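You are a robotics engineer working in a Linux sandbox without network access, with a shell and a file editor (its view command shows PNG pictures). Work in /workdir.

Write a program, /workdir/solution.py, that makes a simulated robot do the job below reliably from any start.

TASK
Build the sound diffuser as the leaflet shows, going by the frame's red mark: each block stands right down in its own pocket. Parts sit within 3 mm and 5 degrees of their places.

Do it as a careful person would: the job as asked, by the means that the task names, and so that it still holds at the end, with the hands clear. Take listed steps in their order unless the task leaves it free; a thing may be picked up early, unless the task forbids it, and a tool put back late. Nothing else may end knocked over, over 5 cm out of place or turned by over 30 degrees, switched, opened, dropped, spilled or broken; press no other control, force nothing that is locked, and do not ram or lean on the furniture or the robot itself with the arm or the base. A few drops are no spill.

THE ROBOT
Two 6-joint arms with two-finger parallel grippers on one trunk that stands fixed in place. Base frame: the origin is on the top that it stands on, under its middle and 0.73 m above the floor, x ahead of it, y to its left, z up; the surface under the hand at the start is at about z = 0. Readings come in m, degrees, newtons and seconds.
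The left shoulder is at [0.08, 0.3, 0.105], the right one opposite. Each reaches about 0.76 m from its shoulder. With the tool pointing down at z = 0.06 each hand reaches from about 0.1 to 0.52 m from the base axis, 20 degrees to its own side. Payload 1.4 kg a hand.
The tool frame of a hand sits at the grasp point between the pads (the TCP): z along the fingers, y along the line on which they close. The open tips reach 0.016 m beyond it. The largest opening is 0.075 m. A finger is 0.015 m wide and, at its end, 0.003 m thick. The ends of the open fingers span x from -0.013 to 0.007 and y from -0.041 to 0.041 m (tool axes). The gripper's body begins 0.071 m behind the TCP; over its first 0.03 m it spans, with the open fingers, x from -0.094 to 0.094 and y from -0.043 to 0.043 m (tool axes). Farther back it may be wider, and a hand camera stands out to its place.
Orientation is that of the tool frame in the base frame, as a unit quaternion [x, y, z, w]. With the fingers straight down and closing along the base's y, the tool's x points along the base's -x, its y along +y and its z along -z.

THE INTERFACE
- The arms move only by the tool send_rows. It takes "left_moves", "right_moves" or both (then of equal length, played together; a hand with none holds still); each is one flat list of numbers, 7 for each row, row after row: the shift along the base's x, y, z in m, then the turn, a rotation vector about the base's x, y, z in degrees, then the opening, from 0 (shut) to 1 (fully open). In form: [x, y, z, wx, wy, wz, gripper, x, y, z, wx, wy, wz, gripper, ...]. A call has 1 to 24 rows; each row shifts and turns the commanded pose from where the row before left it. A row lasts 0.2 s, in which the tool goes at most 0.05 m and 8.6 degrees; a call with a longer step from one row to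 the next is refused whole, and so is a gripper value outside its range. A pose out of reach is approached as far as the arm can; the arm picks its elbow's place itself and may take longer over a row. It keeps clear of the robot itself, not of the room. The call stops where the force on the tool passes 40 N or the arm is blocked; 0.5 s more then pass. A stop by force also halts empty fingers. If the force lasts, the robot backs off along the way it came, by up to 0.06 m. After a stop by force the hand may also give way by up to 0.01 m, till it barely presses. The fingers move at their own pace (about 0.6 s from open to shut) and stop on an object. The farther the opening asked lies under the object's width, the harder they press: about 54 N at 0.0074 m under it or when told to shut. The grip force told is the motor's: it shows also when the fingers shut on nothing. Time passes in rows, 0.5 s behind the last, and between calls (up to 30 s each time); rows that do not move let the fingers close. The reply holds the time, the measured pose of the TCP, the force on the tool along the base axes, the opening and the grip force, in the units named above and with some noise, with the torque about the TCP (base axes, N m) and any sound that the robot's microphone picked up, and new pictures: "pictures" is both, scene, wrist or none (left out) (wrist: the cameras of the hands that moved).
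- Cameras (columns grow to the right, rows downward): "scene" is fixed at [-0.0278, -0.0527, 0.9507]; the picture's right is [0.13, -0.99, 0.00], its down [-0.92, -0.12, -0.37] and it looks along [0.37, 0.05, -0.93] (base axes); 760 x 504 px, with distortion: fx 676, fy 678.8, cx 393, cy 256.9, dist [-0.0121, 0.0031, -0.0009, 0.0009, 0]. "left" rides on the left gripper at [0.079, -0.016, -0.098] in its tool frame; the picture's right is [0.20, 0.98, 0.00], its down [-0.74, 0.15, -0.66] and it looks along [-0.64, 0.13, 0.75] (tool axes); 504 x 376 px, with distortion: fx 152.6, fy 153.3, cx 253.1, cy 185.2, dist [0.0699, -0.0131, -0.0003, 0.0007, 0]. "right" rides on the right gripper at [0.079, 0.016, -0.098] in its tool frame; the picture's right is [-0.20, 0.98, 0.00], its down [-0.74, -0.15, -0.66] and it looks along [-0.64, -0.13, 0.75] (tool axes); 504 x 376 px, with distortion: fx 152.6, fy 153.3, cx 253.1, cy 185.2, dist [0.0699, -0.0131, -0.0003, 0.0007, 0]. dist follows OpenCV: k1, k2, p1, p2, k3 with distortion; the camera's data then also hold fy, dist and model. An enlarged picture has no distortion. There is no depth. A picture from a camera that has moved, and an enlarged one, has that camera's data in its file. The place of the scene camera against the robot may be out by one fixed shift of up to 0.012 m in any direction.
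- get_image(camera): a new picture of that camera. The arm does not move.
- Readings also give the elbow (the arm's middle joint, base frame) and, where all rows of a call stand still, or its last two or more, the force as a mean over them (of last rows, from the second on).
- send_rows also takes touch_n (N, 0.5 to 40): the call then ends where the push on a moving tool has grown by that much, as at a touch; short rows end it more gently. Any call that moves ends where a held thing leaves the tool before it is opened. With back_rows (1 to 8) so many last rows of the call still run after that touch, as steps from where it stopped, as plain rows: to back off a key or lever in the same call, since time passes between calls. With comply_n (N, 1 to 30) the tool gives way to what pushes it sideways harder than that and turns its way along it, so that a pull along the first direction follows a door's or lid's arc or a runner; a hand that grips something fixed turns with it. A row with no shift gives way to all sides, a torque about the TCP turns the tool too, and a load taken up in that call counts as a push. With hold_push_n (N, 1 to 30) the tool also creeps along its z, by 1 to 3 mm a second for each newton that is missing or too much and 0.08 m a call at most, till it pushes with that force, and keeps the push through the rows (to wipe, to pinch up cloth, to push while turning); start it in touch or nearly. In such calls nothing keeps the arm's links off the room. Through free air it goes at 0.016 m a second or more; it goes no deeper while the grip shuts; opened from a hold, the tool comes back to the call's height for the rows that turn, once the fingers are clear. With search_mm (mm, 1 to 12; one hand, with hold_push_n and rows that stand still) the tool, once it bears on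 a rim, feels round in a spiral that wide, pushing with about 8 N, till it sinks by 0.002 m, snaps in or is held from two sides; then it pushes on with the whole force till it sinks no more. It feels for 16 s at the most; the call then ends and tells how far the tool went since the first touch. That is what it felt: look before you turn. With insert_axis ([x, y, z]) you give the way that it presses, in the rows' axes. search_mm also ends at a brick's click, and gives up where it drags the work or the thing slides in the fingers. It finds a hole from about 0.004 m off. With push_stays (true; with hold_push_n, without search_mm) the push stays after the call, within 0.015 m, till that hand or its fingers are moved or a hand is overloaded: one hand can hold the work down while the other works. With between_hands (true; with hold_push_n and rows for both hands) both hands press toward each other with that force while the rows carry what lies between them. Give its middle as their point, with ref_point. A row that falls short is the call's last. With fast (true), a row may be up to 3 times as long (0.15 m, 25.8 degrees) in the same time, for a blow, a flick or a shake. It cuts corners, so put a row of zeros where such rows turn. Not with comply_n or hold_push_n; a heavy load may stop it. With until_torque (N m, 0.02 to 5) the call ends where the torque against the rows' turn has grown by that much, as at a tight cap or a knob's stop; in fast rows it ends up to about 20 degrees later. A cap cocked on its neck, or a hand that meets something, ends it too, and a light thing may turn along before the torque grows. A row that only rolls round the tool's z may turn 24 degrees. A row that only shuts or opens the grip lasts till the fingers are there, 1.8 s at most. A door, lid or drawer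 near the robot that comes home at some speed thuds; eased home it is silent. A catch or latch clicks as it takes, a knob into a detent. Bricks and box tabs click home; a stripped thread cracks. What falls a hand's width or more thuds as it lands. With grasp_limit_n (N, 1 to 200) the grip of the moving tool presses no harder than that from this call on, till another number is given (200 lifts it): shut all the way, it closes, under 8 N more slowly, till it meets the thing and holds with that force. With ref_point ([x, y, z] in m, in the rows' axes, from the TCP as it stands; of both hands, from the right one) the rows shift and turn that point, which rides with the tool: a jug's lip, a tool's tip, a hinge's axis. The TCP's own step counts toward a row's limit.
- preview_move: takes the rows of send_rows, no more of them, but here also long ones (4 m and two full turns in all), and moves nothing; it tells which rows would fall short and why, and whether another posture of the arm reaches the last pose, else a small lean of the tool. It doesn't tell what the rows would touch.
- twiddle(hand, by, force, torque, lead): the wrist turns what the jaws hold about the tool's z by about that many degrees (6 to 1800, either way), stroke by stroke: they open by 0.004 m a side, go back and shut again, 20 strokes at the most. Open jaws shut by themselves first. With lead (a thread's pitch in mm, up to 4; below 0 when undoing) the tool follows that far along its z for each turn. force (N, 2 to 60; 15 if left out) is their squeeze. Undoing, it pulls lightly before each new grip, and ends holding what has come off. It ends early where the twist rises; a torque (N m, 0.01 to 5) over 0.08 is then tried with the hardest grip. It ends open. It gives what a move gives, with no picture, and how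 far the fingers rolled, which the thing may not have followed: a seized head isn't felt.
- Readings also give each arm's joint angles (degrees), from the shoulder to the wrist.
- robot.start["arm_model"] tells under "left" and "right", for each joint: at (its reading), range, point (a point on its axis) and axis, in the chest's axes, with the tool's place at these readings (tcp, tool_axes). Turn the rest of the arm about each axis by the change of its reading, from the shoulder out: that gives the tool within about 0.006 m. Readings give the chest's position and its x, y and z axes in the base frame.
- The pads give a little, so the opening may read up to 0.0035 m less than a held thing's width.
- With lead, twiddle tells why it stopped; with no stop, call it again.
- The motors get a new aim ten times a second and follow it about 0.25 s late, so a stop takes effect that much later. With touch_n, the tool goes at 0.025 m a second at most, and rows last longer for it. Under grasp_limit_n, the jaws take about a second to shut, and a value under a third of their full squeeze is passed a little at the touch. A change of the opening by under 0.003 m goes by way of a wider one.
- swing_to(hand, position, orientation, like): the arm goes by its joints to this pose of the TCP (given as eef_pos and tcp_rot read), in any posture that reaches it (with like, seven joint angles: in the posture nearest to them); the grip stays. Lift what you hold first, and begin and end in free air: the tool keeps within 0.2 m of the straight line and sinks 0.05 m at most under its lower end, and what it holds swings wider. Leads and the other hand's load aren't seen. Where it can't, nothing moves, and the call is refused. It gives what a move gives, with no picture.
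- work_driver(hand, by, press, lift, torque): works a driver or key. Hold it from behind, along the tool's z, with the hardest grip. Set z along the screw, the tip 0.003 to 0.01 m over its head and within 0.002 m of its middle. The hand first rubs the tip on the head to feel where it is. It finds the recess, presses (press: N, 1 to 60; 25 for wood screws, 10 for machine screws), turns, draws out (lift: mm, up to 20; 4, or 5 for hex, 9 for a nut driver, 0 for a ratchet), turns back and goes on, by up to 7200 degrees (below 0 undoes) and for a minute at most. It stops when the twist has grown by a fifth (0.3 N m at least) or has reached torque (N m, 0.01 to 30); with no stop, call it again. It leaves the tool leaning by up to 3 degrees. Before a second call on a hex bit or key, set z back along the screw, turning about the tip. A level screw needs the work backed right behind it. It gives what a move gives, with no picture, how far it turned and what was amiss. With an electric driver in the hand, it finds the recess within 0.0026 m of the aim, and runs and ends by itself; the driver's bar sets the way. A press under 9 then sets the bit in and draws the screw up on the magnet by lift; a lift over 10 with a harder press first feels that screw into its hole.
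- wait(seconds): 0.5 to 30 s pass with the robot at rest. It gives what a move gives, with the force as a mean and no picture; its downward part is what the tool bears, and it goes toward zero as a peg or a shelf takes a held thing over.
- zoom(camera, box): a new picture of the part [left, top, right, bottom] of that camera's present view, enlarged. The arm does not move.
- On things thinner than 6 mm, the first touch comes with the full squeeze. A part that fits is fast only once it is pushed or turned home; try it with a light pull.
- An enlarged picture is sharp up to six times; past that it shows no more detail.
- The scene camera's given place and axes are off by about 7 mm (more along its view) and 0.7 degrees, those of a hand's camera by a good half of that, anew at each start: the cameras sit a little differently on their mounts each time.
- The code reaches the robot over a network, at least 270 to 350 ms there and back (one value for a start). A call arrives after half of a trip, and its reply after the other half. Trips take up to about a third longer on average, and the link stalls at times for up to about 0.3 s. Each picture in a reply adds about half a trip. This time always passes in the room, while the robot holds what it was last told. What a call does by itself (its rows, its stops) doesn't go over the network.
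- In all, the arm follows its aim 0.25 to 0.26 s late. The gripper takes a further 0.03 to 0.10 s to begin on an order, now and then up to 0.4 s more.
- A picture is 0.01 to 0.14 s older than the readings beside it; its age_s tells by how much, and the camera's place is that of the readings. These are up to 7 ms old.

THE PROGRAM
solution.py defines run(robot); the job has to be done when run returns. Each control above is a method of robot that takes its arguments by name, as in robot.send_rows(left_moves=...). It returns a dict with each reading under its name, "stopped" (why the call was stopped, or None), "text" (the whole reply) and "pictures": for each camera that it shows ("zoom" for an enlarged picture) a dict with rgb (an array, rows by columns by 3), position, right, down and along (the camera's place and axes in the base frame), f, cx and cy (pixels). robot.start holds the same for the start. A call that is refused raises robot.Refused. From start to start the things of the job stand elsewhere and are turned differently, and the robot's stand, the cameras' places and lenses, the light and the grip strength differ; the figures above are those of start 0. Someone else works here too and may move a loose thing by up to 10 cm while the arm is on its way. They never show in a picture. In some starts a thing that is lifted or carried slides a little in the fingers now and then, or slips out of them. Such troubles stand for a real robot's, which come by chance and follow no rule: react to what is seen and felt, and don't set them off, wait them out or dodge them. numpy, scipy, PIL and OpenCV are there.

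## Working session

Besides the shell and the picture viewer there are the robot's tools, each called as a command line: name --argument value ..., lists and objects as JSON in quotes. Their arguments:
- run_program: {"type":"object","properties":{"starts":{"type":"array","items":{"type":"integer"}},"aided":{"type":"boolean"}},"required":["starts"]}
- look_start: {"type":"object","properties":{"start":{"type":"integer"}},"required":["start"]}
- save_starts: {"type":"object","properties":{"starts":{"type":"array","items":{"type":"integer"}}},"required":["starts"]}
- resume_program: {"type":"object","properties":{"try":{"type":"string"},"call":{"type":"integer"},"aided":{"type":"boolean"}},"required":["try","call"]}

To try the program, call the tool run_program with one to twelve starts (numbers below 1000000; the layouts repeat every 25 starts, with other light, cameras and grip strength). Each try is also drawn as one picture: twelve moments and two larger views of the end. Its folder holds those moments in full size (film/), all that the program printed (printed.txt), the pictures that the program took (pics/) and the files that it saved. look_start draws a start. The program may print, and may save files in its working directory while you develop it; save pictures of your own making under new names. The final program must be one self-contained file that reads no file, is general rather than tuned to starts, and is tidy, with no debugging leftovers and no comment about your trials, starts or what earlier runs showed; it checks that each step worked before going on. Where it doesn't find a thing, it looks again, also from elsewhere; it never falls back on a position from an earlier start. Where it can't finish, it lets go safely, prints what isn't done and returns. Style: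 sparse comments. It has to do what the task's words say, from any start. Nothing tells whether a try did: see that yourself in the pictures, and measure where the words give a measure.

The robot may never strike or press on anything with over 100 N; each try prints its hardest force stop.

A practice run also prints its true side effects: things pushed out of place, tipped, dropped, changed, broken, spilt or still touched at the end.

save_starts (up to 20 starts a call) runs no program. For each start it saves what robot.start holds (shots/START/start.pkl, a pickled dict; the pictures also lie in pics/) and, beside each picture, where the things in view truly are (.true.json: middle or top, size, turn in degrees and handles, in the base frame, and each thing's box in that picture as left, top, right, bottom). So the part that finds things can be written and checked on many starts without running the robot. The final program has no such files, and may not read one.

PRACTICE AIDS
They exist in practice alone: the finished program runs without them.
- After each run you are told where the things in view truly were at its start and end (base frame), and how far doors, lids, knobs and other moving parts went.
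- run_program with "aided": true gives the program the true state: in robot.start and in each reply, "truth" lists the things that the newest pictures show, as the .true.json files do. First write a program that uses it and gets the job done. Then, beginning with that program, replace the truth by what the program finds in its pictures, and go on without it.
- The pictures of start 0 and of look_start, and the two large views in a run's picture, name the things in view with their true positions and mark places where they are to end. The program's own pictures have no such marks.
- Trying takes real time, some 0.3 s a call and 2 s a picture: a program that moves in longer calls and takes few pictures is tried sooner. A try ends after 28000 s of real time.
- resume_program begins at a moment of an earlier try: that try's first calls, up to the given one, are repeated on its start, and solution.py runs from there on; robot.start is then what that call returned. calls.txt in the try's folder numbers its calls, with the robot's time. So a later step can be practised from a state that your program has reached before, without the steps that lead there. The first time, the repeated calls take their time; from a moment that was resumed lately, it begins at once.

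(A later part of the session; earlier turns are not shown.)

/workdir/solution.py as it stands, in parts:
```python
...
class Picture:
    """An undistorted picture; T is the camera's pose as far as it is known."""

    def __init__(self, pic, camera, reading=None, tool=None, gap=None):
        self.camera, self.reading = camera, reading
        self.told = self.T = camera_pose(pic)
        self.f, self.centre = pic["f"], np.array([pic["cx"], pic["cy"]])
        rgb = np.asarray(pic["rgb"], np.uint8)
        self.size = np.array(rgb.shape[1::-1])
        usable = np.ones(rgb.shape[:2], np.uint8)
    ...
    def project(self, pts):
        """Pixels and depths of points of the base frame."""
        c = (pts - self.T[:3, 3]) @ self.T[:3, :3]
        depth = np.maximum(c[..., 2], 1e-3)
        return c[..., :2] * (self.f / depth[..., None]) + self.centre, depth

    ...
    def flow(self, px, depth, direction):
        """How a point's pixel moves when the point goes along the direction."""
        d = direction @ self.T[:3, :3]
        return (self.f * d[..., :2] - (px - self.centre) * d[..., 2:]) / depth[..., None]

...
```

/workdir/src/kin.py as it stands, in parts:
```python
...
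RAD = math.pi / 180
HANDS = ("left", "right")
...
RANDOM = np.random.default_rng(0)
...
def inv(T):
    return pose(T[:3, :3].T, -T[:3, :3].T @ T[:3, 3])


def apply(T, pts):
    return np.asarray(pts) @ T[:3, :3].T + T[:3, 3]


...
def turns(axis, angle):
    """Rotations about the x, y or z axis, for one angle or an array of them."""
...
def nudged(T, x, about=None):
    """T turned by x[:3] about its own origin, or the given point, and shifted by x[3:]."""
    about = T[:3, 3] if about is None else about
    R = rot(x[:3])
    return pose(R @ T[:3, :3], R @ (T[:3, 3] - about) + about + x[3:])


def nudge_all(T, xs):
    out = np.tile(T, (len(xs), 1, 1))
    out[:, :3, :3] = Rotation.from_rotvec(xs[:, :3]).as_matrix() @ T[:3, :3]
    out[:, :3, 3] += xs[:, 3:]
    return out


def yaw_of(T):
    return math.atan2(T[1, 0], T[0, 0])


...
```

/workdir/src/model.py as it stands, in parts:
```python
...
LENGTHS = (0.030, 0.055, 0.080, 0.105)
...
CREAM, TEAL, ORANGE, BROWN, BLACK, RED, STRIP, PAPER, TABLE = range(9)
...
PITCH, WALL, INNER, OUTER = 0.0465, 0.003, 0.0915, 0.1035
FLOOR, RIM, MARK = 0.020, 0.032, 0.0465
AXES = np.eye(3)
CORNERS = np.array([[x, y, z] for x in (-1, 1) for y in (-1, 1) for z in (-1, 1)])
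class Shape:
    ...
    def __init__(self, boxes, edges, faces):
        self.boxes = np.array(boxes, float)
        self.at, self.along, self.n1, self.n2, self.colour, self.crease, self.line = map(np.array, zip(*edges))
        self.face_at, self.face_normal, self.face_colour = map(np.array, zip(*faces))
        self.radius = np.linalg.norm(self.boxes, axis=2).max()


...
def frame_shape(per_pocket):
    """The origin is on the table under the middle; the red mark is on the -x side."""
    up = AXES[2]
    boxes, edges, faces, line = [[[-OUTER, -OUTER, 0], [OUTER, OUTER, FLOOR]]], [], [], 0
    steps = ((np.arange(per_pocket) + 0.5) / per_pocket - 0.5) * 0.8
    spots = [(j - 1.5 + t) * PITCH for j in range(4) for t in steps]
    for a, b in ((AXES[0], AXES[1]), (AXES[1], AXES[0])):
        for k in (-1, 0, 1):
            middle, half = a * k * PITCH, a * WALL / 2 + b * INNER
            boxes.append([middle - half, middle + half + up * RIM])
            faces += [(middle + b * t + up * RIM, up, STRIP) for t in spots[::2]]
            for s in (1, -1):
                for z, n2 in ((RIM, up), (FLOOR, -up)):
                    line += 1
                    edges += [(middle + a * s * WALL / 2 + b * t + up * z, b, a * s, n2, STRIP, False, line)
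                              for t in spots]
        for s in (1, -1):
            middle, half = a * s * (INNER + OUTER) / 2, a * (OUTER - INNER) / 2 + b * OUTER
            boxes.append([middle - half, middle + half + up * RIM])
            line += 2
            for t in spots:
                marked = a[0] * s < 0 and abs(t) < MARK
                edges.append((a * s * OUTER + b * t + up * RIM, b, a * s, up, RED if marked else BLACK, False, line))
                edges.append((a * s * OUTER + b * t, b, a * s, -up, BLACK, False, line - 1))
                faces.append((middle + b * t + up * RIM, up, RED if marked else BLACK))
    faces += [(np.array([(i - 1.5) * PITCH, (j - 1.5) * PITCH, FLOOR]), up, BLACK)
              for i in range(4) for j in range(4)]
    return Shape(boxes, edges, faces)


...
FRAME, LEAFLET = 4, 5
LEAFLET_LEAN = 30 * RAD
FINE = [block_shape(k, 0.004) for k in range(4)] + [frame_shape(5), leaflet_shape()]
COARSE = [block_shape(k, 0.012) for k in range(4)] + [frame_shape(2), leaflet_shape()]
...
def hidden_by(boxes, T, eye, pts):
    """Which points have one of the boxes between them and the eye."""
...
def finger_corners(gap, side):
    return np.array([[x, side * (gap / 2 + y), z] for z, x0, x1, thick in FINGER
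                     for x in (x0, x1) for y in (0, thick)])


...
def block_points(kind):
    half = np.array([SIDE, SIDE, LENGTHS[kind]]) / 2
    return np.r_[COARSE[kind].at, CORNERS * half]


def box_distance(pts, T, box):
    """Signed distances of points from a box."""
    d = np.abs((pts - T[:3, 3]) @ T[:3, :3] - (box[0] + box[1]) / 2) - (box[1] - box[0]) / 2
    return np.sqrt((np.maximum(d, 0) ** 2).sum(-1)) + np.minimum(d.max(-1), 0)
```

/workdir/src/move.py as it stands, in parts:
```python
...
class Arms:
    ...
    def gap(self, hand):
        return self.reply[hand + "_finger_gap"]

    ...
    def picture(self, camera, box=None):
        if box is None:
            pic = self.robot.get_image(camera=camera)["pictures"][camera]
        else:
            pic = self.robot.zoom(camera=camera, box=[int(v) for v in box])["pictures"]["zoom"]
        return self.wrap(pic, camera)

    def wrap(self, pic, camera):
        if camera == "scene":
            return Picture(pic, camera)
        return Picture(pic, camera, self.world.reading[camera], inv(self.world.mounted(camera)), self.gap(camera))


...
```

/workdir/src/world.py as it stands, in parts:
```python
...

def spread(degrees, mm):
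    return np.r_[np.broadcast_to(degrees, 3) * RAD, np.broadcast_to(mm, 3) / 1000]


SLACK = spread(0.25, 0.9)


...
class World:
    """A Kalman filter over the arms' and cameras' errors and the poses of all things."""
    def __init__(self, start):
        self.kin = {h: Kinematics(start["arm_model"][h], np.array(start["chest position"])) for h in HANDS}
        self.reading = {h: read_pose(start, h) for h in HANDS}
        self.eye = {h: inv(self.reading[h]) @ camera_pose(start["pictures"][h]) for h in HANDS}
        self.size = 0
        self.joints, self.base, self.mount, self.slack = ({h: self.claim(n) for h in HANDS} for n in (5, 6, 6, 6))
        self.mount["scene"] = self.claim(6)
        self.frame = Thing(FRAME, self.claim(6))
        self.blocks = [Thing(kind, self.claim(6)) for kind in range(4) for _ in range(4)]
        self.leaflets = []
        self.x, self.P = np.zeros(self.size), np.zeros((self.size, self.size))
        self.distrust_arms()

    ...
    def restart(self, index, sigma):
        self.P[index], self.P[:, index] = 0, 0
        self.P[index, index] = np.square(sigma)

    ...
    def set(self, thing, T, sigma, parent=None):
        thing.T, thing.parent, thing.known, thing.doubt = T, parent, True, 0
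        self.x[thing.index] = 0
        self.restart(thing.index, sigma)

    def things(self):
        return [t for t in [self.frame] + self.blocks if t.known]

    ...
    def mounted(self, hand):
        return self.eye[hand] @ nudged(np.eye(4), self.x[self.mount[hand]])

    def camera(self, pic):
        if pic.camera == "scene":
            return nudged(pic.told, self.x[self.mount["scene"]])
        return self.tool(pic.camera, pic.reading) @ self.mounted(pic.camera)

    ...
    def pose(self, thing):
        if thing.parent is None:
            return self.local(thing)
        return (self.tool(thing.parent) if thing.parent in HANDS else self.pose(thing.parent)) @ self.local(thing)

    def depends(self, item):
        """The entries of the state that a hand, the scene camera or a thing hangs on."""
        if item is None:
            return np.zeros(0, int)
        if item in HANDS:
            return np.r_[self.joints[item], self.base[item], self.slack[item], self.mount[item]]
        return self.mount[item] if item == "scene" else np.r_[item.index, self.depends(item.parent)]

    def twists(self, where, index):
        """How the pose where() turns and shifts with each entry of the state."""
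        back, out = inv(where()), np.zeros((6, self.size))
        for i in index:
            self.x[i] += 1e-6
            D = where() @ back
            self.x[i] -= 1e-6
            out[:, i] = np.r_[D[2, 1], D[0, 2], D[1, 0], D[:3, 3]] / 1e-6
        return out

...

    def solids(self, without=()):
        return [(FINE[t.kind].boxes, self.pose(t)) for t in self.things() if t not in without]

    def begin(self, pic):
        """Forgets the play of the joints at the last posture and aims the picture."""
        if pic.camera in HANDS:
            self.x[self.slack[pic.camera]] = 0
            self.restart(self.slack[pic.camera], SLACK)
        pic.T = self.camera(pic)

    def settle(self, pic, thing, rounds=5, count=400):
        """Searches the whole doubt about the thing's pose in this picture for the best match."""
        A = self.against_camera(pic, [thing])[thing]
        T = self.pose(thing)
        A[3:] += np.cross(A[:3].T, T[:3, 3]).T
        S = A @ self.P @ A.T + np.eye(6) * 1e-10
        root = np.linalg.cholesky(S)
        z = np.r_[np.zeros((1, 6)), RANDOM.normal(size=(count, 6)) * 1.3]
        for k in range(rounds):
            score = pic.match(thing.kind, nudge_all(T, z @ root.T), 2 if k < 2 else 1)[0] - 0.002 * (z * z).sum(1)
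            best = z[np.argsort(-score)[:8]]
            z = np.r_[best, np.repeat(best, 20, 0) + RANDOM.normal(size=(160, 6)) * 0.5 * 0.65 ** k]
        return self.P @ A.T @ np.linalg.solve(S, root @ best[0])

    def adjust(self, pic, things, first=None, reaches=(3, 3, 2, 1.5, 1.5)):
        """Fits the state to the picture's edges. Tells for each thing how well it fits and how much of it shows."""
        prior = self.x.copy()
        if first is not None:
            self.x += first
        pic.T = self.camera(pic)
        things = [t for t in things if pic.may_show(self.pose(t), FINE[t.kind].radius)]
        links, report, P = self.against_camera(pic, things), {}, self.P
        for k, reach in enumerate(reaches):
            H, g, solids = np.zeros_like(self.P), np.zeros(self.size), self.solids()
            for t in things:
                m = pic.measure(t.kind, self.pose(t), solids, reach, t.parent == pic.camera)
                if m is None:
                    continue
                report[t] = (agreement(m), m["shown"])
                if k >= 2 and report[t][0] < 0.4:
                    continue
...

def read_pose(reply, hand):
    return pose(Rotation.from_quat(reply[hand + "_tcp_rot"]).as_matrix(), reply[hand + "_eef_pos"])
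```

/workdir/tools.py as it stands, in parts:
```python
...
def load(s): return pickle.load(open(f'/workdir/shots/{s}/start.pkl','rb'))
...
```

```bash
cd /workdir && cat > src/see.py <<'E'


# ---------------------------------------------------------------- pictures

TURNS = 8
# Log colours as brightness, red against green and green against blue; and weighted for finding edges.
TONES = np.array([[1 / 3, 1 / 3, 1 / 3], [1, -1, 0], [0, 1, -1]], np.float32)
EDGE_MIX = np.array([[0.33, 0.45, 0.22], [1.2, -1.2, 0], [0, 0.7, -0.7]], np.float32)
# Each material's tones against the table's, lit and shaded, with their spread.
MATERIALS = {CREAM: [((0.3, -0.06, -0.04), (0.25, 0.04, 0.06)), ((-0.35, 0.02, 0.06), (0.35, 0.05, 0.08))],
             TEAL: [((-0.26, -0.7, -0.3), (0.3, 0.12, 0.08)), ((-0.8, -0.6, -0.22), (0.4, 0.15, 0.08))],
             ORANGE: [((-0.2, 0.35, 0.3), (0.3, 0.06, 0.11)), ((-0.66, 0.4, 0.47), (0.4, 0.06, 0.12))],
             BROWN: [((-0.55, 0.1, -0.08), (0.3, 0.04, 0.08)), ((-1.0, 0.17, 0.04), (0.35, 0.045, 0.1))],
             BLACK: [((-0.5, -0.12, -0.25), (0.3, 0.05, 0.07)), ((-1.1, -0.07, -0.18), (0.3, 0.06, 0.08))],
             RED: [((-0.23, 0.79, -0.22), (0.3, 0.15, 0.1))],
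             PAPER: [((0.4, -0.13, -0.23), (0.25, 0.04, 0.05))],
             TABLE: [((-0.05, 0, 0), (0.3, 0.03, 0.05))]}


def spread(degrees, mm):
    return np.r_[np.broadcast_to(degrees, 3) * RAD, np.broadcast_to(mm, 3) / 1000]


FIT_FLOOR = np.diag(spread(0.08, 0.12) ** 2)


def camera_pose(pic):
    axes = np.c_[pic["right"], pic["down"], pic["along"]]
    return pose(Rotation.from_matrix(axes).as_matrix(), pic["position"])


def log_colours(rgb):
    return np.log(cv2.GaussianBlur(np.asarray(rgb, np.float32), (0, 0), 0.9) + 12)


def table_tint(rgb):
    """The tint of the wooden table in a wide picture."""
    tones = log_colours(rgb).reshape(-1, 3) @ TONES[1:].T
    tint = np.array([0.22, 0.37])
    for width in (0.15, 0.08, 0.06):
        wood = (np.abs(tones - tint) < [0.8 * width, width]).all(1)
        if wood.any():
            tint = np.median(tones[wood], 0)
    return tint


def home_in(score, starts, step, tolerance, rounds=7):
    """A random search for the best nudge, ever narrower and stricter."""
    xs = starts
    for k in range(rounds):
        best = xs[np.argsort(-score(xs, tolerance * 0.7 ** k))[:8]]
        xs = np.r_[best, np.repeat(best, 16, 0) + RANDOM.normal(size=(16 * len(best), 6)) * step * 0.7 ** k]
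    return best[0]


class Picture:
    """An undistorted picture; T is the camera's pose as far as it is known."""

    def __init__(self, pic, camera, tint, reading=None, tool=None, gap=None):
        self.camera, self.reading = camera, reading
        self.told = self.T = camera_pose(pic)
        self.f, self.centre = pic["f"], np.array([pic["cx"], pic["cy"]])
        rgb = np.asarray(pic["rgb"], np.uint8)
        self.size = np.array(rgb.shape[1::-1])
        usable = np.ones(rgb.shape[:2], np.uint8)
        if pic.get("dist") is not None:
            lens = np.array([[self.f, 0, pic["cx"]], [0, pic.get("fy", self.f), pic["cy"]], [0, 0, 1]])
            ideal = lens.copy()
            ideal[1, 1] = self.f
            maps = cv2.initUndistortRectifyMap(lens, np.array(pic["dist"], float), None, ideal,
                                               rgb.shape[1::-1], cv2.CV_32FC1)
            rgb = cv2.remap(rgb, *maps, cv2.INTER_CUBIC, borderMode=cv2.BORDER_REPLICATE)
            usable = cv2.remap(usable, *maps, cv2.INTER_NEAREST)
        self.rgb = rgb
        self.inside = cv2.erode(usable, np.ones((5, 5), np.uint8), borderValue=0) > 0
        self.usable = self.inside if tool is None else self.inside & ~self.hand_mask(self.T @ tool, gap)
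        self.linear = cv2.GaussianBlur((rgb.astype(np.float32) / 255) ** 2.2, (0, 0), 0.7)
        self.log = log_colours(rgb)
        self.colours = self.colour_maps(tint)
        self.edge_maps = {}

    def hand_mask(self, tool, gap):
        mask = np.zeros(self.size[::-1], np.uint8)
        parts = [finger_corners(gap, s)[k:k + 8] for s in (1, -1) for k in range(0, 20, 4)]
        parts.append(CORNERS * [0.052, 0.064, 0.02] + [-0.046, 0, -0.085])
        parts.append(CORNERS * [0.03, 0.03, 0.03] + [-0.044, 0, -0.12])
        for part in parts:
            px = self.project(apply(tool, part))[0]
            cv2.fillConvexPoly(mask, cv2.convexHull(np.clip(px, -5e3, 5e3).astype(np.int32)), 1)
        return cv2.distanceTransform(1 - mask, cv2.DIST_L2, 3) < 0.02 * self.f

    def colour_maps(self, tint):
        """How much each pixel looks like each material, from 0 to 1, at half the size."""
        tones = self.log[::2, ::2] @ TONES.T - np.r_[0, tint].astype(np.float32)
        wood = (np.abs(tones[..., 1:]) < [0.035, 0.06]).all(2)
        tones[..., 0] -= np.median(tones[wood, 0]) if wood.mean() > 0.04 else np.percentile(tones[..., 0], 90) - 0.2
        maps = np.zeros((TABLE + 1,) + wood.shape, np.float32)
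        for material, kinds in MATERIALS.items():
            off = np.min([(((tones - np.float32(mean)) / np.float32(sigma)) ** 2).sum(2) for mean, sigma in kinds], 0)
            maps[material] = 1 / (1 + (off / 7) ** 2)
        return maps

    def project(self, pts):
        """Pixels and depths of points of the base frame."""
        c = (pts - self.T[:3, 3]) @ self.T[:3, :3]
        depth = np.maximum(c[..., 2], 1e-3)
        return c[..., :2] * (self.f / depth[..., None]) + self.centre, depth

    def cells(self, px):
        px = np.clip(px + 0.5, 0, self.size - 1).astype(np.int32)
        return px[..., 1], px[..., 0]

    def colour_at(self, pts, colour, held=False):
        """How much the points look like the colour, and whether they are in view."""
        rows, cols = self.cells(self.project(pts)[0])
        return self.colours[colour, rows // 2, cols // 2], (self.inside if held else self.usable)[rows, cols]

    def flow(self, px, depth, direction):
        """How a point's pixel moves when the point goes along the direction."""
        d = direction @ self.T[:3, :3]
        return (self.f * d[..., :2] - (px - self.centre) * d[..., 2:]) / depth[..., None]

    def edges(self, level):
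        """Edge strength from 0 to 255 for each direction, widened by about 2 ** level pixels."""
        if level not in self.edge_maps:
            maps = self.edges(0) if level else self.sharp_edges()
            width = 2 ** level + 1 if level else 3
            maps = [cv2.dilate(m, np.ones((width, width), np.uint8)) for m in maps]
            self.edge_maps[level] = np.array([cv2.GaussianBlur(m, (0, 0), 0.3 * width) for m in maps] if level else maps)
        return self.edge_maps[level]

    def sharp_edges(self):
        mix = cv2.transform(self.log, EDGE_MIX)
        gx, gy = cv2.Sobel(mix, -1, 1, 0) / 8, cv2.Sobel(mix, -1, 0, 1) / 8
        xx, yy, xy = (cv2.GaussianBlur(m.sum(2), (0, 0), 0.7) for m in (gx * gx, gy * gy, gx * gy))
        span = np.hypot(xx - yy, 2 * xy) + 1e-9
        size = np.sqrt(span)
        ridge = size / cv2.dilate(size, np.ones((3, 3), np.uint8))
        strength = np.clip((size - cv2.blur(size, (9, 9)) / 2) / 0.02 - 0.3, 0, 1) * ridge ** 2
        agree = [((yy - xx) * math.cos(a) - 2 * xy * math.sin(a)) / span for a in np.arange(TURNS) * 2 * math.pi / TURNS]
        return [(255 * strength * np.clip(3 * a - 1.6, 0, 1)).astype(np.uint8) for a in agree]

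    def unhidden(self, pts, solids):
        clear = np.ones(len(pts), bool)
        for boxes, T in solids:
            clear[clear] = ~hidden_by(boxes, T, self.T[:3, 3], pts[clear])
        return clear

    def match(self, shape, poses, tolerance, clear=True, held=False):
        """For many poses at once: how well edges and colours bear each out, and how much of it shows."""
        R, p, n = poses[:, :3, :3].transpose(0, 2, 1), poses[:, None, :3, 3], len(shape.at)
        clear = np.broadcast_to(clear, len(shape.points))
        eye = (self.T[:3, 3] - p) @ poses[:, :3, :3]
        front1, front2 = ((eye @ m.T)[:, 0] > (m * shape.at).sum(1) for m in (shape.n1, shape.n2))
        px, depth = self.project(shape.at @ R + p)
        cells = self.cells(px)
        tangent = self.flow(px, depth, shape.along @ R)
        turn = np.rint(np.arctan2(tangent[..., 1], tangent[..., 0]) * TURNS / math.pi).astype(int) % TURNS
        weight = (front1 ^ front2) + 0.4 * (front1 & front2 & shape.crease)
        weight *= np.sqrt(np.abs(tangent).sum(2) * depth / self.f).clip(0, 1)
        seen = weight * (self.inside if held else self.usable)[cells] * clear[:n]
        scale = self.f * (seen / depth).sum() / (seen.sum() + 1e-9)
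        level = int(np.clip(round(math.log2(tolerance * scale + 1e-9)), 0, 5))
        edge = (self.edges(level)[(turn,) + cells] * seen).sum(1) / 255 / (seen.sum(1) + 1e-9)
        like, in_view = self.colour_at(shape.face_at @ R + p, shape.face_colour, held)
        facing = (eye @ shape.face_normal.T)[:, 0] - (shape.face_normal * shape.face_at).sum(1)
        faces = np.clip(facing / np.linalg.norm(eye, axis=2), 0, 1) * in_view * clear[n:]
        colour = (like * faces).sum(1) / (faces.sum(1) + 1e-3)
        return edge * colour, seen.sum(1) / (weight.sum(1) + 1e-9)

    def judge(self, kind, T, solids, held=False):
        shape = FINE[kind]
        score, shown = self.match(shape, T[None], 0.0012, self.unhidden(apply(T, shape.points), solids), held)
        return score[0], shown[0]

    def fit(self, kind, T, doubt, solids, held=False):
        """The nudge of T that fits the picture best within the doubt, and the doubt that is left."""
        shape, prior, x = COARSE[kind], np.linalg.inv(doubt), np.zeros(6)
        sigma = np.sqrt(np.diag(doubt))
        loose = max(sigma[3:].max(), sigma[:3].max() * shape.radius)
        if loose * self.f / np.linalg.norm(T[:3, 3] - self.T[:3, 3]) > 1.2:
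            clear = self.unhidden(apply(T, shape.points), solids)

            def score(xs, tolerance):
                good, shown = self.match(shape, nudge_all(T, xs), tolerance, clear, held)
                return good * np.minimum(1, 0.5 + 2 * shown) - 0.003 * (xs @ prior * xs).sum(1)

            starts = RANDOM.multivariate_normal(x, 1.7 * doubt, int(np.clip(loose * 1e5, 200, 3000)))
            x = home_in(score, np.r_[[x], starts], np.minimum(0.6 * sigma, spread(2.5, 7)), min(loose, 0.01))
        H = np.zeros((6, 6))
        for reach in (4, 3, 2, 1.5, 1.5):
            S = nudged(T, x)
            rows, offset, weight, line = self.measure(kind, S, solids + [(FINE[kind].boxes, S)], reach, held)
            w = weight / (1 + (offset / (0.4 * reach)) ** 2) ** 1.5
            w /= 0.4 ** 2 * np.maximum(1, np.bincount(line, weight)[line] / 3)
            H = rows.T * w @ rows
            H, g = np.split(np.linalg.solve(np.eye(6) + H @ FIT_FLOOR, np.c_[H, rows.T @ (w * offset)]), [6], 1)
            x = np.linalg.solve(prior + H, g[:, 0] + H @ x)
        return x, np.linalg.inv(prior + H)

    def measure(self, kind, T, solids, reach, held):
        """Finds the shape's edges near where they are expected: how they move with a nudge, and how far off they are."""
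        shape = FINE[kind]
        eye = apply(inv(T), self.T[:3, 3]) - shape.at
        eye /= np.linalg.norm(eye, axis=1)[:, None]
        f1, f2 = (eye * shape.n1).sum(1), (eye * shape.n2).sum(1)
        outline = (f1 * f2 < 0) & (np.maximum(f1, f2) > 0.03)
        crease = (np.minimum(f1, f2) > 0.12) & shape.crease
        pts = apply(T, shape.at)
        px, depth = self.project(pts)
        i = np.flatnonzero((outline | crease) & (self.inside if held else self.usable)[self.cells(px)] & (depth > 0.02))
        i = i[self.unhidden(pts[i], solids)]
        if len(i) < 4:
            return np.zeros((0, 6)), np.zeros(0), np.zeros(0), np.zeros(0, int)
        pts, px, depth = pts[i], px[i], depth[i]
        tangent = self.flow(px, depth, shape.along[i] @ T[:3, :3].T)
        length = np.linalg.norm(tangent, axis=1)
        tangent /= length[:, None] + 1e-9
        normal = tangent[:, ::-1] * [1, -1]
        outward = self.flow(px, depth, (shape.n1[i] + shape.n2[i]) @ T[:3, :3].T)
        normal *= np.where((outward * normal).sum(1) < 0, -1, 1)[:, None]

        steps = np.arange(-2 * math.ceil(reach) - 6, 2 * math.ceil(reach) + 7) / 2
        line = px[:, None] + normal[:, None] * steps[:, None]

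        def profile(image):
            return sum(cv2.remap(image, (line + k * tangent[:, None]).astype(np.float32), None, cv2.INTER_LINEAR,
                                 borderMode=cv2.BORDER_REPLICATE) for k in (-1.5, 0, 1.5)) / 3

        logs, linear = profile(self.log), profile(self.linear)
        change = (logs[:, 2:] - logs[:, :-2]) @ EDGE_MIX.T
        size = np.linalg.norm(change, axis=2)
        colour = shape.colour[i]
        size[(colour == STRIP)[:, None] & (change[..., 0] > 0)] = 0
        size[(colour == BLACK)[:, None] & (change[..., 0] < 0)] = 0
        peak = np.zeros_like(size)
        peak[:, 4:-4] = size[:, 4:-4] * (size[:, 4:-4] >= np.maximum(size[:, 3:-5], size[:, 5:-3]))
        merit = peak / (peak + 0.08) * np.exp(-0.5 * (steps[1:-1] / (0.7 * reach)) ** 2)
        k = np.clip(merit.argmax(1), 4, size.shape[1] - 5)
        rows = np.arange(len(i))[:, None]
        strength = peak[rows[:, 0], k]

        # The edge lies where the light, not its logarithm, changes fastest.
        near = k[:, None] + np.arange(-4, 5)
        slope = (linear[:, 2:] - linear[:, :-2])[rows, near]
        scale = linear[rows, near + 1].mean(1, keepdims=True) + 0.004
        slope = (slope * slope[:, 4:5] / scale ** 2).sum(2)
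        j = slope[:, 1:-1].argmax(1)[:, None] + 1
        before, top, after = slope[rows, j + [-1, 0, 1]].T
        offset = steps[1:-1][near[rows, j][:, 0]] + 0.25 * np.clip(
            (before - after) / np.minimum(before - 2 * top + after, -1e-12), -1, 1)

        weight = np.clip(strength / 0.04 - 0.4, 0, 1) * np.where(outline[i], 1, 0.6)
        weight *= np.minimum(1, length * 0.004 / 3)
        pull = np.c_[normal * self.f, -(normal * (px - self.centre)).sum(1)] / depth[:, None] @ self.T[:3, :3].T
        return np.c_[np.cross(pts - T[:3, 3], pull), pull], offset, weight, shape.line[i]
E
python - <<'E'
s=open('/workdir/src/model.py').read()
s=s.replace("""        self.radius = np""","""        self.points = np.r_[self.at, self.face_at]
        self.bounds = np.array([self.boxes[:, 0].min(0), self.boxes[:, 1].max(0)])
        self.radius = np""")
s=s.replace("""            faces += [(middle + b * t + up * RIM, up, STRIP) for t in spots[::2]]
""","")
open('/workdir/src/model.py','w').write(s)

s=open('/workdir/src/world.py').read()
a=s.index('def spread('); b=s.index('SLACK = ')
s=s[:a]+s[b:]
a=s.index('    def twists('); b=s.index('def read_pose')
s=s[:a]+'''    def solids(self, without=()):
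        return ([(FINE[t.kind].boxes, self.pose(t)) for t in self.things() if t not in without]
                + [(FINE[LEAFLET].boxes, T) for T in self.leaflets])

    def new_posture(self, hand):
        """Forgets the play that the joints had at the last posture."""
        self.x[self.slack[hand]] = 0
        self.restart(self.slack[hand], SLACK)

    def link(self, pic, thing):
        """How the thing seems to turn and shift in the picture with each entry of the state."""
        T, A = self.pose(thing), np.zeros((6, self.size))
        for i in np.union1d(self.depends(pic.camera), self.depends(thing)):
            self.x[i] += 1e-6
            S = pic.T @ inv(self.camera(pic)) @ self.pose(thing)
            self.x[i] -= 1e-6
            D = S[:3, :3] @ T[:3, :3].T
            A[:, i] = np.r_[D[2, 1], D[0, 2], D[1, 0], S[:3, 3] - T[:3, 3]] / 1e-6
        return A

    def sight(self, pic, thing):
        """Fits the thing to the picture and learns from it. True if seen, False if not there, None if unclear."""
        held, prior = thing.parent == pic.camera, self.x.copy()
        solids = [] if held else self.solids([thing])
        pic.T = self.camera(pic)
        if pic.judge(thing.kind, self.pose(thing), solids, held)[1] < 0.15:
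            return None
        for last in (False, True):
            T, A = self.pose(thing), self.link(pic, thing)
            doubt = A @ self.P @ A.T + 1e-12 * np.eye(6)
            nudge, left = pic.fit(thing.kind, T, doubt, solids, held)
            score, shown = pic.judge(thing.kind, nudged(T, nudge), solids, held)
            self.verdict = score, shown, nudge
            if score < SEEN or shown < 0.15:
                self.x = prior
                pic.T = self.camera(pic)
                return False if score < GONE and shown > 0.6 else None
            gain = self.P @ A.T @ np.linalg.inv(doubt)
            self.x += gain @ nudge
            pic.T = self.camera(pic)
            if last or np.abs(nudge / spread(1, 5)).max() < 1:
                break
        self.P -= gain @ (doubt - left) @ gain.T
        self.P = (self.P + self.P.T) / 2
        return True


'''+s[b:]
s=s.replace("SLACK = spread(0.25, 0.9)","SLACK = spread(0.25, 0.9)\nSEEN, GONE = 0.45, 0.3")
s=s.replace("        self.size = 0\n","""        self.tint = {camera: table_tint(pic["rgb"]) for camera, pic in start["pictures"].items()}
        self.size = 0
""")
open('/workdir/src/world.py','w').write(s)
s=open('/workdir/src/move.py').read()
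s=s.replace('''        if camera == "scene":
            return Picture(pic, camera)
        return Picture(pic, camera, self.world.reading[camera], inv(self.world.mounted(camera)), self.gap(camera))''','''        w = self.world
        if camera == "scene":
            return Picture(pic, camera, w.tint[camera])
        return Picture(pic, camera, w.tint[camera], w.reading[camera], inv(w.mounted(camera)), self.gap(camera))''')
open('/workdir/src/move.py','w').write(s)
E
cat > src/find.py <<'E'


# ---------------------------------------------------------------- finding things

UPRIGHT, LYING = np.eye(3), turns(Y, math.pi / 2)


def grid(low, high, step):
    return np.stack(np.meshgrid(*map(np.arange, low, high, np.broadcast_to(step, len(low)))), -1).reshape(-1, len(low))


def turned_at(places, axes):
    """Poses with each of the axes at each of the places."""
    return pose(np.tile(axes, (len(places), 1, 1)), np.repeat(places, len(axes), 0))


def match_many(pic, kind, poses, tolerance):
    parts = [pic.match(COARSE[kind], poses[k:k + 1500], tolerance) for k in range(0, len(poses), 1500)]
    return np.concatenate(parts, 1) if parts else np.zeros((2, 0))


def peaks(poses, score, least, count, spacing):
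    """The best poses, no two of them close together."""
    found = []
    while len(found) < count and len(score) and score.max() > least:
        found.append(poses[score.argmax()])
        score = score * (np.linalg.norm(poses[:, :3, 3] - found[-1][:3, 3], axis=1) > spacing)
    return found


def frame_guesses(pic):
    """Poses of the frame that put its mark on something red and fit the picture."""
    places = grid([0.0, -0.8, RIM], [0.6, 0.8, RIM + 1e-3], 0.004)
    like, in_view = pic.colour_at(places, RED)
    places = places[(like > 0.5) & in_view]
    places = places[RANDOM.permutation(len(places))[:250]]
    poses = turned_at(places, turns(Z, np.arange(0, 360, 5) * RAD)) @ pose(None, [(INNER + OUTER) / 2, 0, -RIM])
    score, shown = match_many(pic, FRAME, poses, 0.008)
    return peaks(poses, score * np.minimum(1, shown / 0.6), 0.2, 3, 0.03)


def support(pictures, kind, T, solids):
    """A function that tells for nudges of T how well all the pictures together bear them out."""
    shape, views = COARSE[kind], []
    for pic in pictures:
        if pic.match(shape, T[None], 0.005)[1][0] > 0.05:
            views.append((pic, pic.unhidden(apply(T, shape.points), solids)))

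    def score(xs, tolerance):
        poses = nudge_all(T, xs)
        total, weight = np.zeros(len(xs)), np.full(len(xs), 0.3)
        for pic, clear in views:
            good, shown = pic.match(shape, poses, max(tolerance, 0.002), clear)
            w = shown ** 2 * (0.3 + good)
            total, weight = total + w * good, weight + w
        return total / weight

    return score


def refine(pictures, kind, T, solids, step, tolerance):
    score = support(pictures, kind, T, solids)
    T = nudged(T, home_in(score, np.r_[np.zeros((1, 6)), RANDOM.normal(size=(60, 6)) * step], step, tolerance, 5))
    return support(pictures, kind, T, solids)(np.zeros((1, 6)), 0.002)[0], T


def find_leaflets(pictures, solids, middle):
    places = grid([middle[0] + 0.04, middle[1] - 0.9, 0], [0.7, middle[1] + 0.9, 1e-3], [0.012, 0.03, 1])
    poses = turned_at(places, turns(Z, np.array([-6, 0, 6]) * RAD) @ turns(Y, LEAFLET_LEAN))
    score = np.zeros(len(poses))
    for pic in pictures:
        good, shown = match_many(pic, LEAFLET, poses, 0.012)
        score += shown * np.maximum(good - 0.15, -0.05)
    return [refine(pictures, LEAFLET, T, solids, spread([0, 0, 2], [6, 15, 0]), 0.012)
            for T in peaks(poses, score, 0.05, 4, 0.4)]


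def block_guesses(pic, kind, places, axes, solids):
    """The likeliest poses of a block in one picture, from these middles and turns."""
    around = np.r_[[[0, 0, 0]], 0.009 * AXES, -0.009 * AXES]
    like, in_view = pic.colour_at(places[:, None] + around, kind)
    places = places[in_view[:, 0] & ((like * in_view).sum(1) > 0.55 * in_view.sum(1))]
    places = places[pic.unhidden(places, solids)]
    poses = turned_at(places, axes)
    score, shown = match_many(pic, kind, poses, 0.004)
    return peaks(poses, score * np.minimum(1, shown / 0.6), 0.35, 5, 0.02)
E
cat > dev.py <<'E'
# dev: everything but the job
import pickle, json, time, glob, sys
for _f in ('kin','model','see','world','find','plan','move'): exec(compile(open(f'/workdir/src/{_f}.py').read(),_f,'exec'))
np.set_printoptions(precision=3,suppress=True,linewidth=220)
KN={'short block':0,'medium block':1,'long block':2,'extra long block':3,'diffuser frame':4}
def bodies_of(things):
    return [(KN[t['name']],pose(turns(Z,(t['yaw']+90)*RAD),[*t['centre'][:2],0 if 'frame' in t['name'] else t['centre'][2]])) for t in things if t['name'] in KN]
def montage(ims,cols,path,scale=1.0):
    h=max(i.shape[0] for i in ims); w=max(i.shape[1] for i in ims)
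    M=np.zeros(((len(ims)+cols-1)//cols*h,cols*w,3),np.uint8)
    for k,i in enumerate(ims): M[k//cols*h:k//cols*h+i.shape[0],k%cols*w:k%cols*w+i.shape[1]]=i
    if scale!=1: M=cv2.resize(M,None,fx=scale,fy=scale,interpolation=cv2.INTER_AREA)
    cv2.imwrite(path,M[...,::-1])
def draw(P,bodies,z=1,mask=True):
    im=cv2.resize(P.rgb,None,fx=z,fy=z,interpolation=cv2.INTER_CUBIC)
    if mask: cv2.drawContours(im,cv2.findContours(cv2.resize(P.usable.astype('u1'),None,fx=z,fy=z),cv2.RETR_LIST,cv2.CHAIN_APPROX_NONE)[0],-1,(255,0,255),1)
    sol=[(FINE[k].boxes,T) for k,T in bodies]
    for k,T in bodies:
        pts=apply(T,FINE[k].at); px,d=P.project(pts[P.unhidden(pts,sol)])
        for u in px[(d>.02)&(np.abs(px).max(1)<2000)]: cv2.circle(im,tuple(int(v) for v in ((u+.5)*z-.5)*16),10,(0,255,0) if k<5 else (0,0,255),-1,cv2.LINE_AA,4)
    return im
def mkpic(w,h,p,reading,gap):
    return Picture(p,h,w.tint[h]) if h=='scene' else Picture(p,h,w.tint[h],reading,inv(w.mounted(h)),gap)
E
cat > t11.py <<'E'
exec(open('dev.py').read())
for n in sys.argv[1:]:
    st,LOG,tr=pickle.load(open(f'runs/007_start{n}/log.pkl','rb')); B=bodies_of(tr)
    w=World(st); t0=time.time()
    pics=[mkpic(w,*l) for l in LOG[-1:0:-1][::-1]]; pics.insert(0,mkpic(w,*LOG[0])); t1=time.time()
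    F=[T for k,T in B if k==4][0]
    for p in pics:
        if p.camera!='scene': w.new_posture(p.camera)
        p.T=w.camera(p); t=time.time()
        g=frame_guesses(p); r=None
        if not w.frame.known and g: w.set(w.frame,g[0],spread([.1,.1,8],[30,30,.3]))
        tg=time.time()-t; t=time.time(); w.verdict=(0,0,np.zeros(6))
        if w.frame.known: r=w.sight(p,w.frame)
        print(n,p.camera,[(((T[:2,3]-F[:2,3])*1000).round().tolist(),round(wrap(yaw_of(T)-yaw_of(F))/RAD)) for T in g],r,np.round(w.verdict[:2],2),w.verdict[2]/spread(1,1),((w.pose(w.frame)[:3,3]-F[:3,3])*1000).round(1),round(tg,1),round(time.time()-t,1))
E
python t11.py 3 0
```

```text
3 scene [([3.0, 10.0], 0), ([-5.0, -30.0], 0), ([71.0, 64.0], -180)] True [0.47 1.  ] [ 0.01   0.02   0.014 -0.195 -0.476  0.207] [-5.2 -9.6  0. ] 0.5 0.3
3 left [([-1.0, 2.0], 0), ([3.0, 42.0], 0), ([-9.0, -42.0], 0)] True [0.94 0.98] [-0.04   0.024 -0.006  0.158 -0.088  0.277] [-2.2 -3.2  0. ] 0.3 0.3
3 left [([1.0, -2.0], -5), ([-9.0, -54.0], 0), ([7.0, 30.0], 0)] True [0.91 0.97] [-0.075  0.095  0.005 -0.028 -0.054 -0.003] [-2.8 -3.4  0. ] 0.1 0.1
3 left [] None [0 0] [0. 0. 0. 0. 0. 0.] [-2.8 -3.4  0. ] 0.1 0.0
3 left [] True [0.94 0.23] [ 0.039 -0.064 -0.334 -2.301  1.996 -0.82 ] [-4.3 -3.1  0. ] 0.0 0.1
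3 left [([-7.0, -2.0], -5), ([3.0, 38.0], 0), ([-13.0, -34.0], -20)] True [0.88 0.72] [-0.216 -0.175  0.126 -0.734 -3.337 -0.066] [-3.2 -3.   0. ] 0.1 0.1
3 left [([-9.0, -2.0], 0), ([-9.0, -38.0], 0)] True [0.88 0.17] [ 0.301  0.221 -0.113 -0.106 -0.342 -2.053] [-3.  -3.2  0. ] 0.2 0.0
3 right [([5.0, 22.0], -5), ([15.0, 74.0], 0), ([-3.0, -18.0], -5)] True [0.94 1.  ] [-0.015  0.074  0.051 -1.132  1.071 -0.446] [-1.9 -1.9  0. ] 0.3 0.3
3 right [([-5.0, 2.0], 0), ([3.0, 46.0], 0), ([-13.0, -42.0], 0)] True [0.92 0.99] [ 0.951  0.543  0.034 -1.946  4.796 -1.334] [-2.9 -3.3  0. ] 0.4 0.1
3 right [([-5.0, 6.0], 0), ([-11.0, -34.0], -5), ([54.0, 11.0], -165)] True [0.8  0.68] [ 0.217  0.046  0.029 -0.162  0.129  0.144] [-3.  -3.2  0. ] 0.2 0.1
3 right [([243.0, -104.0], 30), ([220.0, -68.0], 55), ([249.0, -137.0], 10)] None [0 0] [0. 0. 0. 0. 0. 0.] [-3.  -3.2  0. ] 0.0 0.0
0 scene [([6.0, 7.0], -1), ([10.0, -37.0], -1), ([6.0, 47.0], -1)] True [0.94 1.  ] [ 0.151  0.027  0.022 -0.028  0.131  0.315] [-0.4 -1.4  0. ] 0.6 0.3
0 left [([10.0, 7.0], -1), ([10.0, 47.0], -1), ([10.0, -41.0], -1)] True [0.98 0.98] [ 0.094 -0.028 -0.011 -0.137  0.337 -0.248] [ 3.1 -2.1  0. ] 0.2 0.3
0 left [([-2.0, -9.0], -1), ([-2.0, 35.0], -1), ([-6.0, -41.0], -6)] True [0.95 0.93] [-0.003 -0.086  0.009  0.044 -0.     0.039] [ 0.1 -3.3  0. ] 0.1 0.1
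0 left [] True [0.95 0.26] [ 0.078  0.168  0.074 -1.227  0.496 -0.571] [-0.3 -2.6  0. ] 0.0 0.1
0 left [([361.0, 134.0], -11), ([329.0, -1.0], -36), ([322.0, 112.0], 44)] None [0 0] [0. 0. 0. 0. 0. 0.] [-0.3 -2.6  0. ] 0.6 0.0
0 left [([359.0, 38.0], -16)] True [0.87 0.51] [0.186 0.149 0.037 0.498 2.23  1.192] [-0.5 -3.8  0. ] 0.1 0.0
0 left [([-6.0, -9.0], -1), ([-2.0, -49.0], -6), ([-6.0, 35.0], -1)] True [0.84 0.55] [-0.416  0.201 -0.055 -0.927 -1.118 -1.274] [-0.6 -3.6  0. ] 0.2 0.0
0 right [([-2.0, -13.0], -1), ([-2.0, 31.0], -1), ([-2.0, -57.0], -1)] True [0.93 0.87] [ 0.042  0.135 -0.001 -0.187  0.023  0.459] [ 4.4 -3.8  0. ] 0.2 0.2
0 right [([-2.0, -17.0], -1), ([2.0, -57.0], -1), ([-2.0, 27.0], -1)] True [0.98 0.95] [ 0.148  0.06  -0.01   0.218 -0.008 -0.08 ] [ 4.2 -4.   0. ] 0.2 0.2
0 right [([-2.0, -5.0], -1), ([-6.0, 35.0], -1), ([-2.0, -45.0], -1)] True [0.84 0.94] [-0.343  0.269  0.132 -2.46  -0.673 -4.766] [ 4.4 -2.1  0. ] 0.3 0.0
0 right [([341.0, -80.0], 9)] None [0 0] [0. 0. 0. 0. 0. 0.] [ 4.4 -2.1  0. ] 0.0 0.0
```

```bash
cd /workdir && cat > t12.py <<'E'
exec(open('dev.py').read())
def overlap(w,kind,T):
    pts=apply(T,block_points(kind)*.85)
    return any(box_distance(np.r_[pts,[T[:3,3]]],w.pose(t),FINE[t.kind].bounds).min()<0 for t in w.things())
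for n in sys.argv[1:]:
    st,LOG,tr=pickle.load(open(f'runs/007_start{n}/log.pkl','rb')); B=bodies_of(tr)
    w=World(st); t0=time.time()
    pics=[mkpic(w,*l) for l in LOG[1:]+LOG[:1]]
    for p in pics:
        if p.camera!='scene': w.new_posture(p.camera)
        p.T=w.camera(p)
        if not w.frame.known:
            g=frame_guesses(p)
            if g: w.set(w.frame,g[0],spread([.1,.1,8],[30,30,.3]))
        if w.frame.known: w.sight(p,w.frame)
    for h in HANDS: w.new_posture(h)
    for p in pics: p.T=w.camera(p)
    t1=time.time(); mid=w.pose(w.frame)[:3,3]
    L=find_leaflets(pics,w.solids(),mid)
    print(n,'leaflets',[(round(s,2),T[:2,3].round(3).tolist(),round(yaw_of(T)/RAD,1)) for s,T in L],round(time.time()-t1,1))
    w.leaflets=[T for s,T in L if s>.3]
    t1=time.time()
    for kind in (TEAL,ORANGE,BROWN,CREAM):
        solids=w.solids(); z=LENGTHS[kind]/2
        places=grid([0,mid[1]-.45,z],[.66,mid[1]+.45,z+1e-3],.005); axes=turns(Z,np.arange(0,90,15)*RAD)
        G=[]
        for p in pics:
            for T in block_guesses(p,kind,places,axes,solids):
                if all(np.linalg.norm(T[:3,3]-S[:3,3])>.008 for S in G): G.append(T)
        R=sorted([refine(pics,kind,T,solids,spread([0,0,6],[3,3,0]),.004) for T in G],key=lambda r:-r[0]); o=[]
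        miss=[b for b in w.blocks if b.kind==kind]
        for s,T in R:
            if overlap(w,kind,T) or s<.25: continue
            d=min([(np.linalg.norm(T[:2,3]-S[:2,3]),wrap(yaw_of(T)-yaw_of(S),math.pi/2)) for k,S in B if k==kind])
            o.append(f'{s:.2f}:'+(f'{d[0]*1000:.0f}mm/{d[1]/RAD:.0f}' if d[0]<.02 else f'?{T[:2,3].round(2)}'))
            if miss: w.set(miss.pop(),T,spread([.2,.2,3],[3,3,.3]))
        print('  ',kind,len(G),' '.join(o))
    print('   t',round(time.time()-t1,1))
    bod=[(t.kind,w.pose(t)) for t in w.things()]+[(5,T) for T in w.leaflets]
    montage([cv2.resize(draw(p,bod),(504,376)) for p in pics],4,f'tmp/s{n}.png',.9)
E
python t12.py 0 3 12 20 18 7 34 40
```

```text
0 leaflets [(np.float64(0.32), [0.529, 0.156], -2.0), (np.float64(0.15), [0.45, -0.256], -4.2), (np.float64(0.07), [0.596, 0.602], 5.9)] 0.7
   1 21 0.86:4mm/3 0.86:4mm/0 0.83:5mm/1 0.77:6mm/0 0.28:?[ 0.51 -0.03]
   2 27 0.86:4mm/0 0.83:5mm/-4 0.81:5mm/-1 0.79:4mm/-0
   3 24 0.85:4mm/3 0.76:5mm/3 0.74:7mm/1 0.73:?[0.39 0.27] 0.29:?[ 0.49 -0.31]
   0 40 0.83:5mm/-1 0.81:5mm/-1 0.70:4mm/3 0.60:3mm/-0 0.40:?[0.43 0.24] 0.38:?[ 0.62 -0.19] 0.36:?[ 0.54 -0.18] 0.36:?[0.38 0.18] 0.36:?[ 0.44 -0.3 ] 0.36:?[0.44 0.07] 0.33:?[0.45 0.24] 0.31:?[0.33 0.16] 0.30:?[ 0.49 -0.16] 0.29:?[0.33 0.25] 0.28:?[0.55 0.3 ] 0.27:?[0.45 0.27] 0.27:?[ 0.53 -0.29] 0.26:?[ 0.36 -0.09] 0.25:?[ 0.44 -0.07] 0.25:?[0.34 0.25]
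   t 5.8
3 leaflets [(np.float64(0.41), [0.515, 0.02], 0.5), (np.float64(0.56), [0.597, 0.849], 5.7), (np.float64(0.21), [0.446, 0.516], -2.5), (np.float64(0.14), [0.522, -0.372], 2.4)] 0.6
   1 19 0.83:3mm/-2 0.82:5mm/-2 0.82:4mm/-0 0.80:5mm/-2
   2 17 0.76:3mm/-0 0.74:7mm/-2 0.70:8mm/-1 0.69:2mm/3
   3 18 0.74:5mm/1 0.74:4mm/3 0.74:8mm/-2 0.62:4mm/-1
   0 43 0.85:4mm/-2 0.83:4mm/-0 0.71:3mm/-2 0.68:7mm/-1 0.37:?[ 0.43 -0.12] 0.37:?[ 0.43 -0.12] 0.36:?[ 0.64 -0.26] 0.35:?[ 0.62 -0.26] 0.32:?[0.34 0.2 ] 0.32:?[ 0.42 -0.2 ] 0.31:?[0.34 0.2 ] 0.30:?[ 0.49 -0.05] 0.30:?[ 0.19 -0.13] 0.30:?[ 0.42 -0.19] 0.30:?[ 0.26 -0.19] 0.29:?[ 0.49 -0.02] 0.28:?[ 0.42 -0.13] 0.28:?[ 0.53 -0.24] 0.28:?[0.47 0.14] 0.26:?[0.48 0.15] 0.26:?[ 0.32 -0.09] 0.25:?[ 0.5 -0.1] 0.25:?[ 0.65 -0.27]
   t 5.3
12 leaflets [(np.float64(0.43), [0.443, -0.025], -1.3), (np.float64(0.29), [0.41, 0.495], 0.8), (np.float64(0.09), [0.573, -0.418], 0.8)] 0.7
   1 14 0.85:6mm/-0 0.84:3mm/-2 0.82:5mm/-0 0.82:6mm/-0
   2 15 0.85:3mm/-0 0.83:5mm/1 0.82:4mm/-0 0.79:7mm/-0
   3 23 0.84:6mm/-1 0.81:6mm/-1 0.77:5mm/-0 0.76:?[0.39 0.13]
   0 41 0.83:4mm/-3 0.78:3mm/1 0.77:4mm/0 0.77:3mm/2 0.39:?[0.32 0.1 ] 0.33:?[ 0.48 -0.26] 0.32:?[0.25 0.2 ] 0.32:?[ 0.1  -0.09] 0.32:?[ 0.35 -0.25] 0.32:?[0.4 0.2] 0.29:?[ 0.36 -0.25] 0.29:?[0.41 0.02] 0.27:?[ 0.38 -0.2 ] 0.26:?[ 0.33 -0.16]
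   t 5.5
20 leaflets [(np.float64(0.36), [0.511, -0.37], 1.1), (np.float64(0.24), [0.458, 0.155], 0.1), (np.float64(0.34), [0.425, -1.072], 1.0)] 0.6
   1 10 0.81:7mm/2 0.78:7mm/4 0.76:2mm/-1 0.74:7mm/-1
   2 11 0.82:7mm/0 0.80:4mm/0 0.75:6mm/1 0.62:8mm/2
   3 23 0.74:5mm/-1 0.70:7mm/1 0.68:?[ 0.38 -0.12] 0.64:7mm/0 0.27:?[ 0.48 -0.17] 0.26:?[ 0.31 -0.15]
   0 39 0.67:4mm/2 0.67:6mm/1 0.63:4mm/5 0.56:5mm/-0 0.38:?[ 0.38 -0.  ] 0.37:?[ 0.32 -0.06] 0.34:?[ 0.66 -0.13] 0.32:?[ 0.48 -0.08] 0.31:?[ 0.03 -0.7 ] 0.30:?[ 0.42 -0.67] 0.30:?[ 0.42 -0.72] 0.30:?[ 0.65 -0.04] 0.29:?[ 0.38 -0.24] 0.28:?[ 0.21 -0.65] 0.28:?[ 0.6  -0.06] 0.27:?[ 0.35 -0.01] 0.26:?[ 0.11 -0.47] 0.26:?[ 0.42 -0.53] 0.26:?[ 0.35 -0.58] 0.25:?[ 0.62 -0.09]
   t 4.3
18 leaflets [(np.float64(0.38), [0.528, -0.341], -2.9), (np.float64(0.25), [0.463, 0.152], -0.6), (np.float64(0.16), [0.573, -0.738], 15.0), (np.float64(0.16), [0.467, -1.228], 8.3)] 0.6
   1 10 0.86:3mm/-1 0.85:4mm/-1 0.84:3mm/1 0.78:3mm/1
   2 19 0.86:3mm/2 0.74:4mm/-1 0.69:2mm/-1 0.66:2mm/-0
   3 20 0.83:3mm/1 0.80:4mm/-1 0.67:2mm/-3
   0 35 0.82:3mm/-1 0.75:2mm/-0 0.69:2mm/-3 0.65:3mm/-2 0.35:?[ 0.62 -0.69] 0.34:?[ 0.38 -0.5 ] 0.34:?[ 0.48 -0.35] 0.33:?[ 0.62 -0.11] 0.33:?[ 0.56 -0.11] 0.31:?[ 0.62 -0.08] 0.31:?[ 0.06 -0.14] 0.29:?[ 0.34 -0.72] 0.28:?[ 0.57 -0.68] 0.28:?[ 0.58 -0.68] 0.27:?[ 0.37 -0.18] 0.26:?[ 0.34 -0.52] 0.25:?[ 0.5 -0.5]
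   t 4.5
7 leaflets [(np.float64(0.38), [0.515, 0.182], -0.7), (np.float64(0.23), [0.507, -0.211], -1.2), (np.float64(0.08), [0.584, 0.601], -0.2), (np.float64(0.06), [0.478, -0.713], -9.3)] 0.7
   1 11 0.86:5mm/-0 0.83:6mm/-1 0.79:5mm/-0 0.73:4mm/0
   2 20 0.88:4mm/-2 0.82:3mm/1 0.81:7mm/-2 0.78:5mm/1
   3 22 0.81:7mm/2 0.80:6mm/-1 0.79:4mm/-0 0.76:?[0.41 0.31]
   0 36 0.86:5mm/1 0.84:5mm/-0 0.79:7mm/0 0.73:7mm/-2 0.36:?[ 0.41 -0.09] 0.36:?[ 0.41 -0.09] 0.34:?[0.47 0.17] 0.33:?[ 0.48 -0.18] 0.31:?[0.36 0.28] 0.31:?[ 0.39 -0.09] 0.31:?[0.38 0.4 ] 0.30:?[0.47 0.32] 0.28:?[ 0.42 -0.27] 0.27:?[ 0.41 -0.24] 0.26:?[0.38 0.16] 0.26:?[ 0.45 -0.17]
   t 5.5
34 leaflets [(np.float64(0.63), [0.509, -0.025], 0.7), (np.float64(0.15), [0.448, 0.547], 3.2), (np.float64(0.09), [0.517, -0.412], -1.4), (np.float64(0.02), [0.498, -0.801], -3.4)] 0.6
   1 16 0.84:2mm/-0 0.84:2mm/2 0.82:4mm/1 0.77:1mm/1
   2 19 0.84:3mm/1 0.82:4mm/-1 0.74:4mm/0 0.72:0mm/-1
   3 24 0.82:4mm/2 0.77:?[0.39 0.27] 0.76:4mm/4 0.73:0mm/1
   0 42 0.84:5mm/-1 0.80:3mm/-2 0.80:2mm/1 0.80:6mm/1 0.33:?[0.39 0.31] 0.33:?[0.34 0.17] 0.33:?[ 0.43 -0.09] 0.31:?[0.57 0.22] 0.30:?[0.34 0.18] 0.29:?[ 0.32 -0.1 ] 0.28:?[ 0.48 -0.02] 0.28:?[ 0.47 -0.11] 0.27:?[ 0.3 -0.1] 0.26:?[ 0.32 -0.12] 0.26:?[0.47 0.13]
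   t 6.2
40 leaflets [(np.float64(0.56), [0.526, 0.043], -3.6), (np.float64(0.3), [0.473, 0.548], 0.2), (np.float64(0.13), [0.626, -0.346], -5.7), (np.float64(0.03), [0.604, -0.764], 2.8)] 0.6
   1 14 0.85:8mm/0 0.82:11mm/1 0.76:7mm/-0 0.74:5mm/-4
   2 17 0.82:9mm/-0 0.80:7mm/-1 0.74:10mm/2 0.70:6mm/-1
   3 19 0.82:10mm/-1 0.77:4mm/-3 0.77:?[0.38 0.28] 0.77:6mm/-2
   0 40 0.79:7mm/1 0.79:10mm/-1 0.77:9mm/-1 0.66:10mm/-2 0.38:?[0.62 0.31] 0.37:?[0.57 0.31] 0.34:?[ 0.54 -0.19] 0.33:?[ 0.48 -0.1 ] 0.32:?[ 0.49 -0.1 ] 0.32:?[ 0.32 -0.3 ] 0.31:?[ 0.38 -0.08] 0.29:?[ 0.44 -0.08] 0.29:?[0.49 0.15] 0.28:?[0.63 0.29] 0.27:?[ 0.47 -0.04] 0.25:?[ 0.49 -0.1 ]
   t 5.3
```

```bash
cd /workdir && ls src tmp | head -50
```

```text
src:
find.py
kin.py
model.py
move.py
p2.py
p3.py
p4.py
plan.py
probe_base.py
see.py
world.py

tmp:
a.png
b.png
cal.pkl
col.npy
dry
m0.png
m12.png
m18.png
m24.png
m30.png
m6.png
s0.png
s12.png
s18.png
s20.png
s3.png
s34.png
s40.png
s7.png
```

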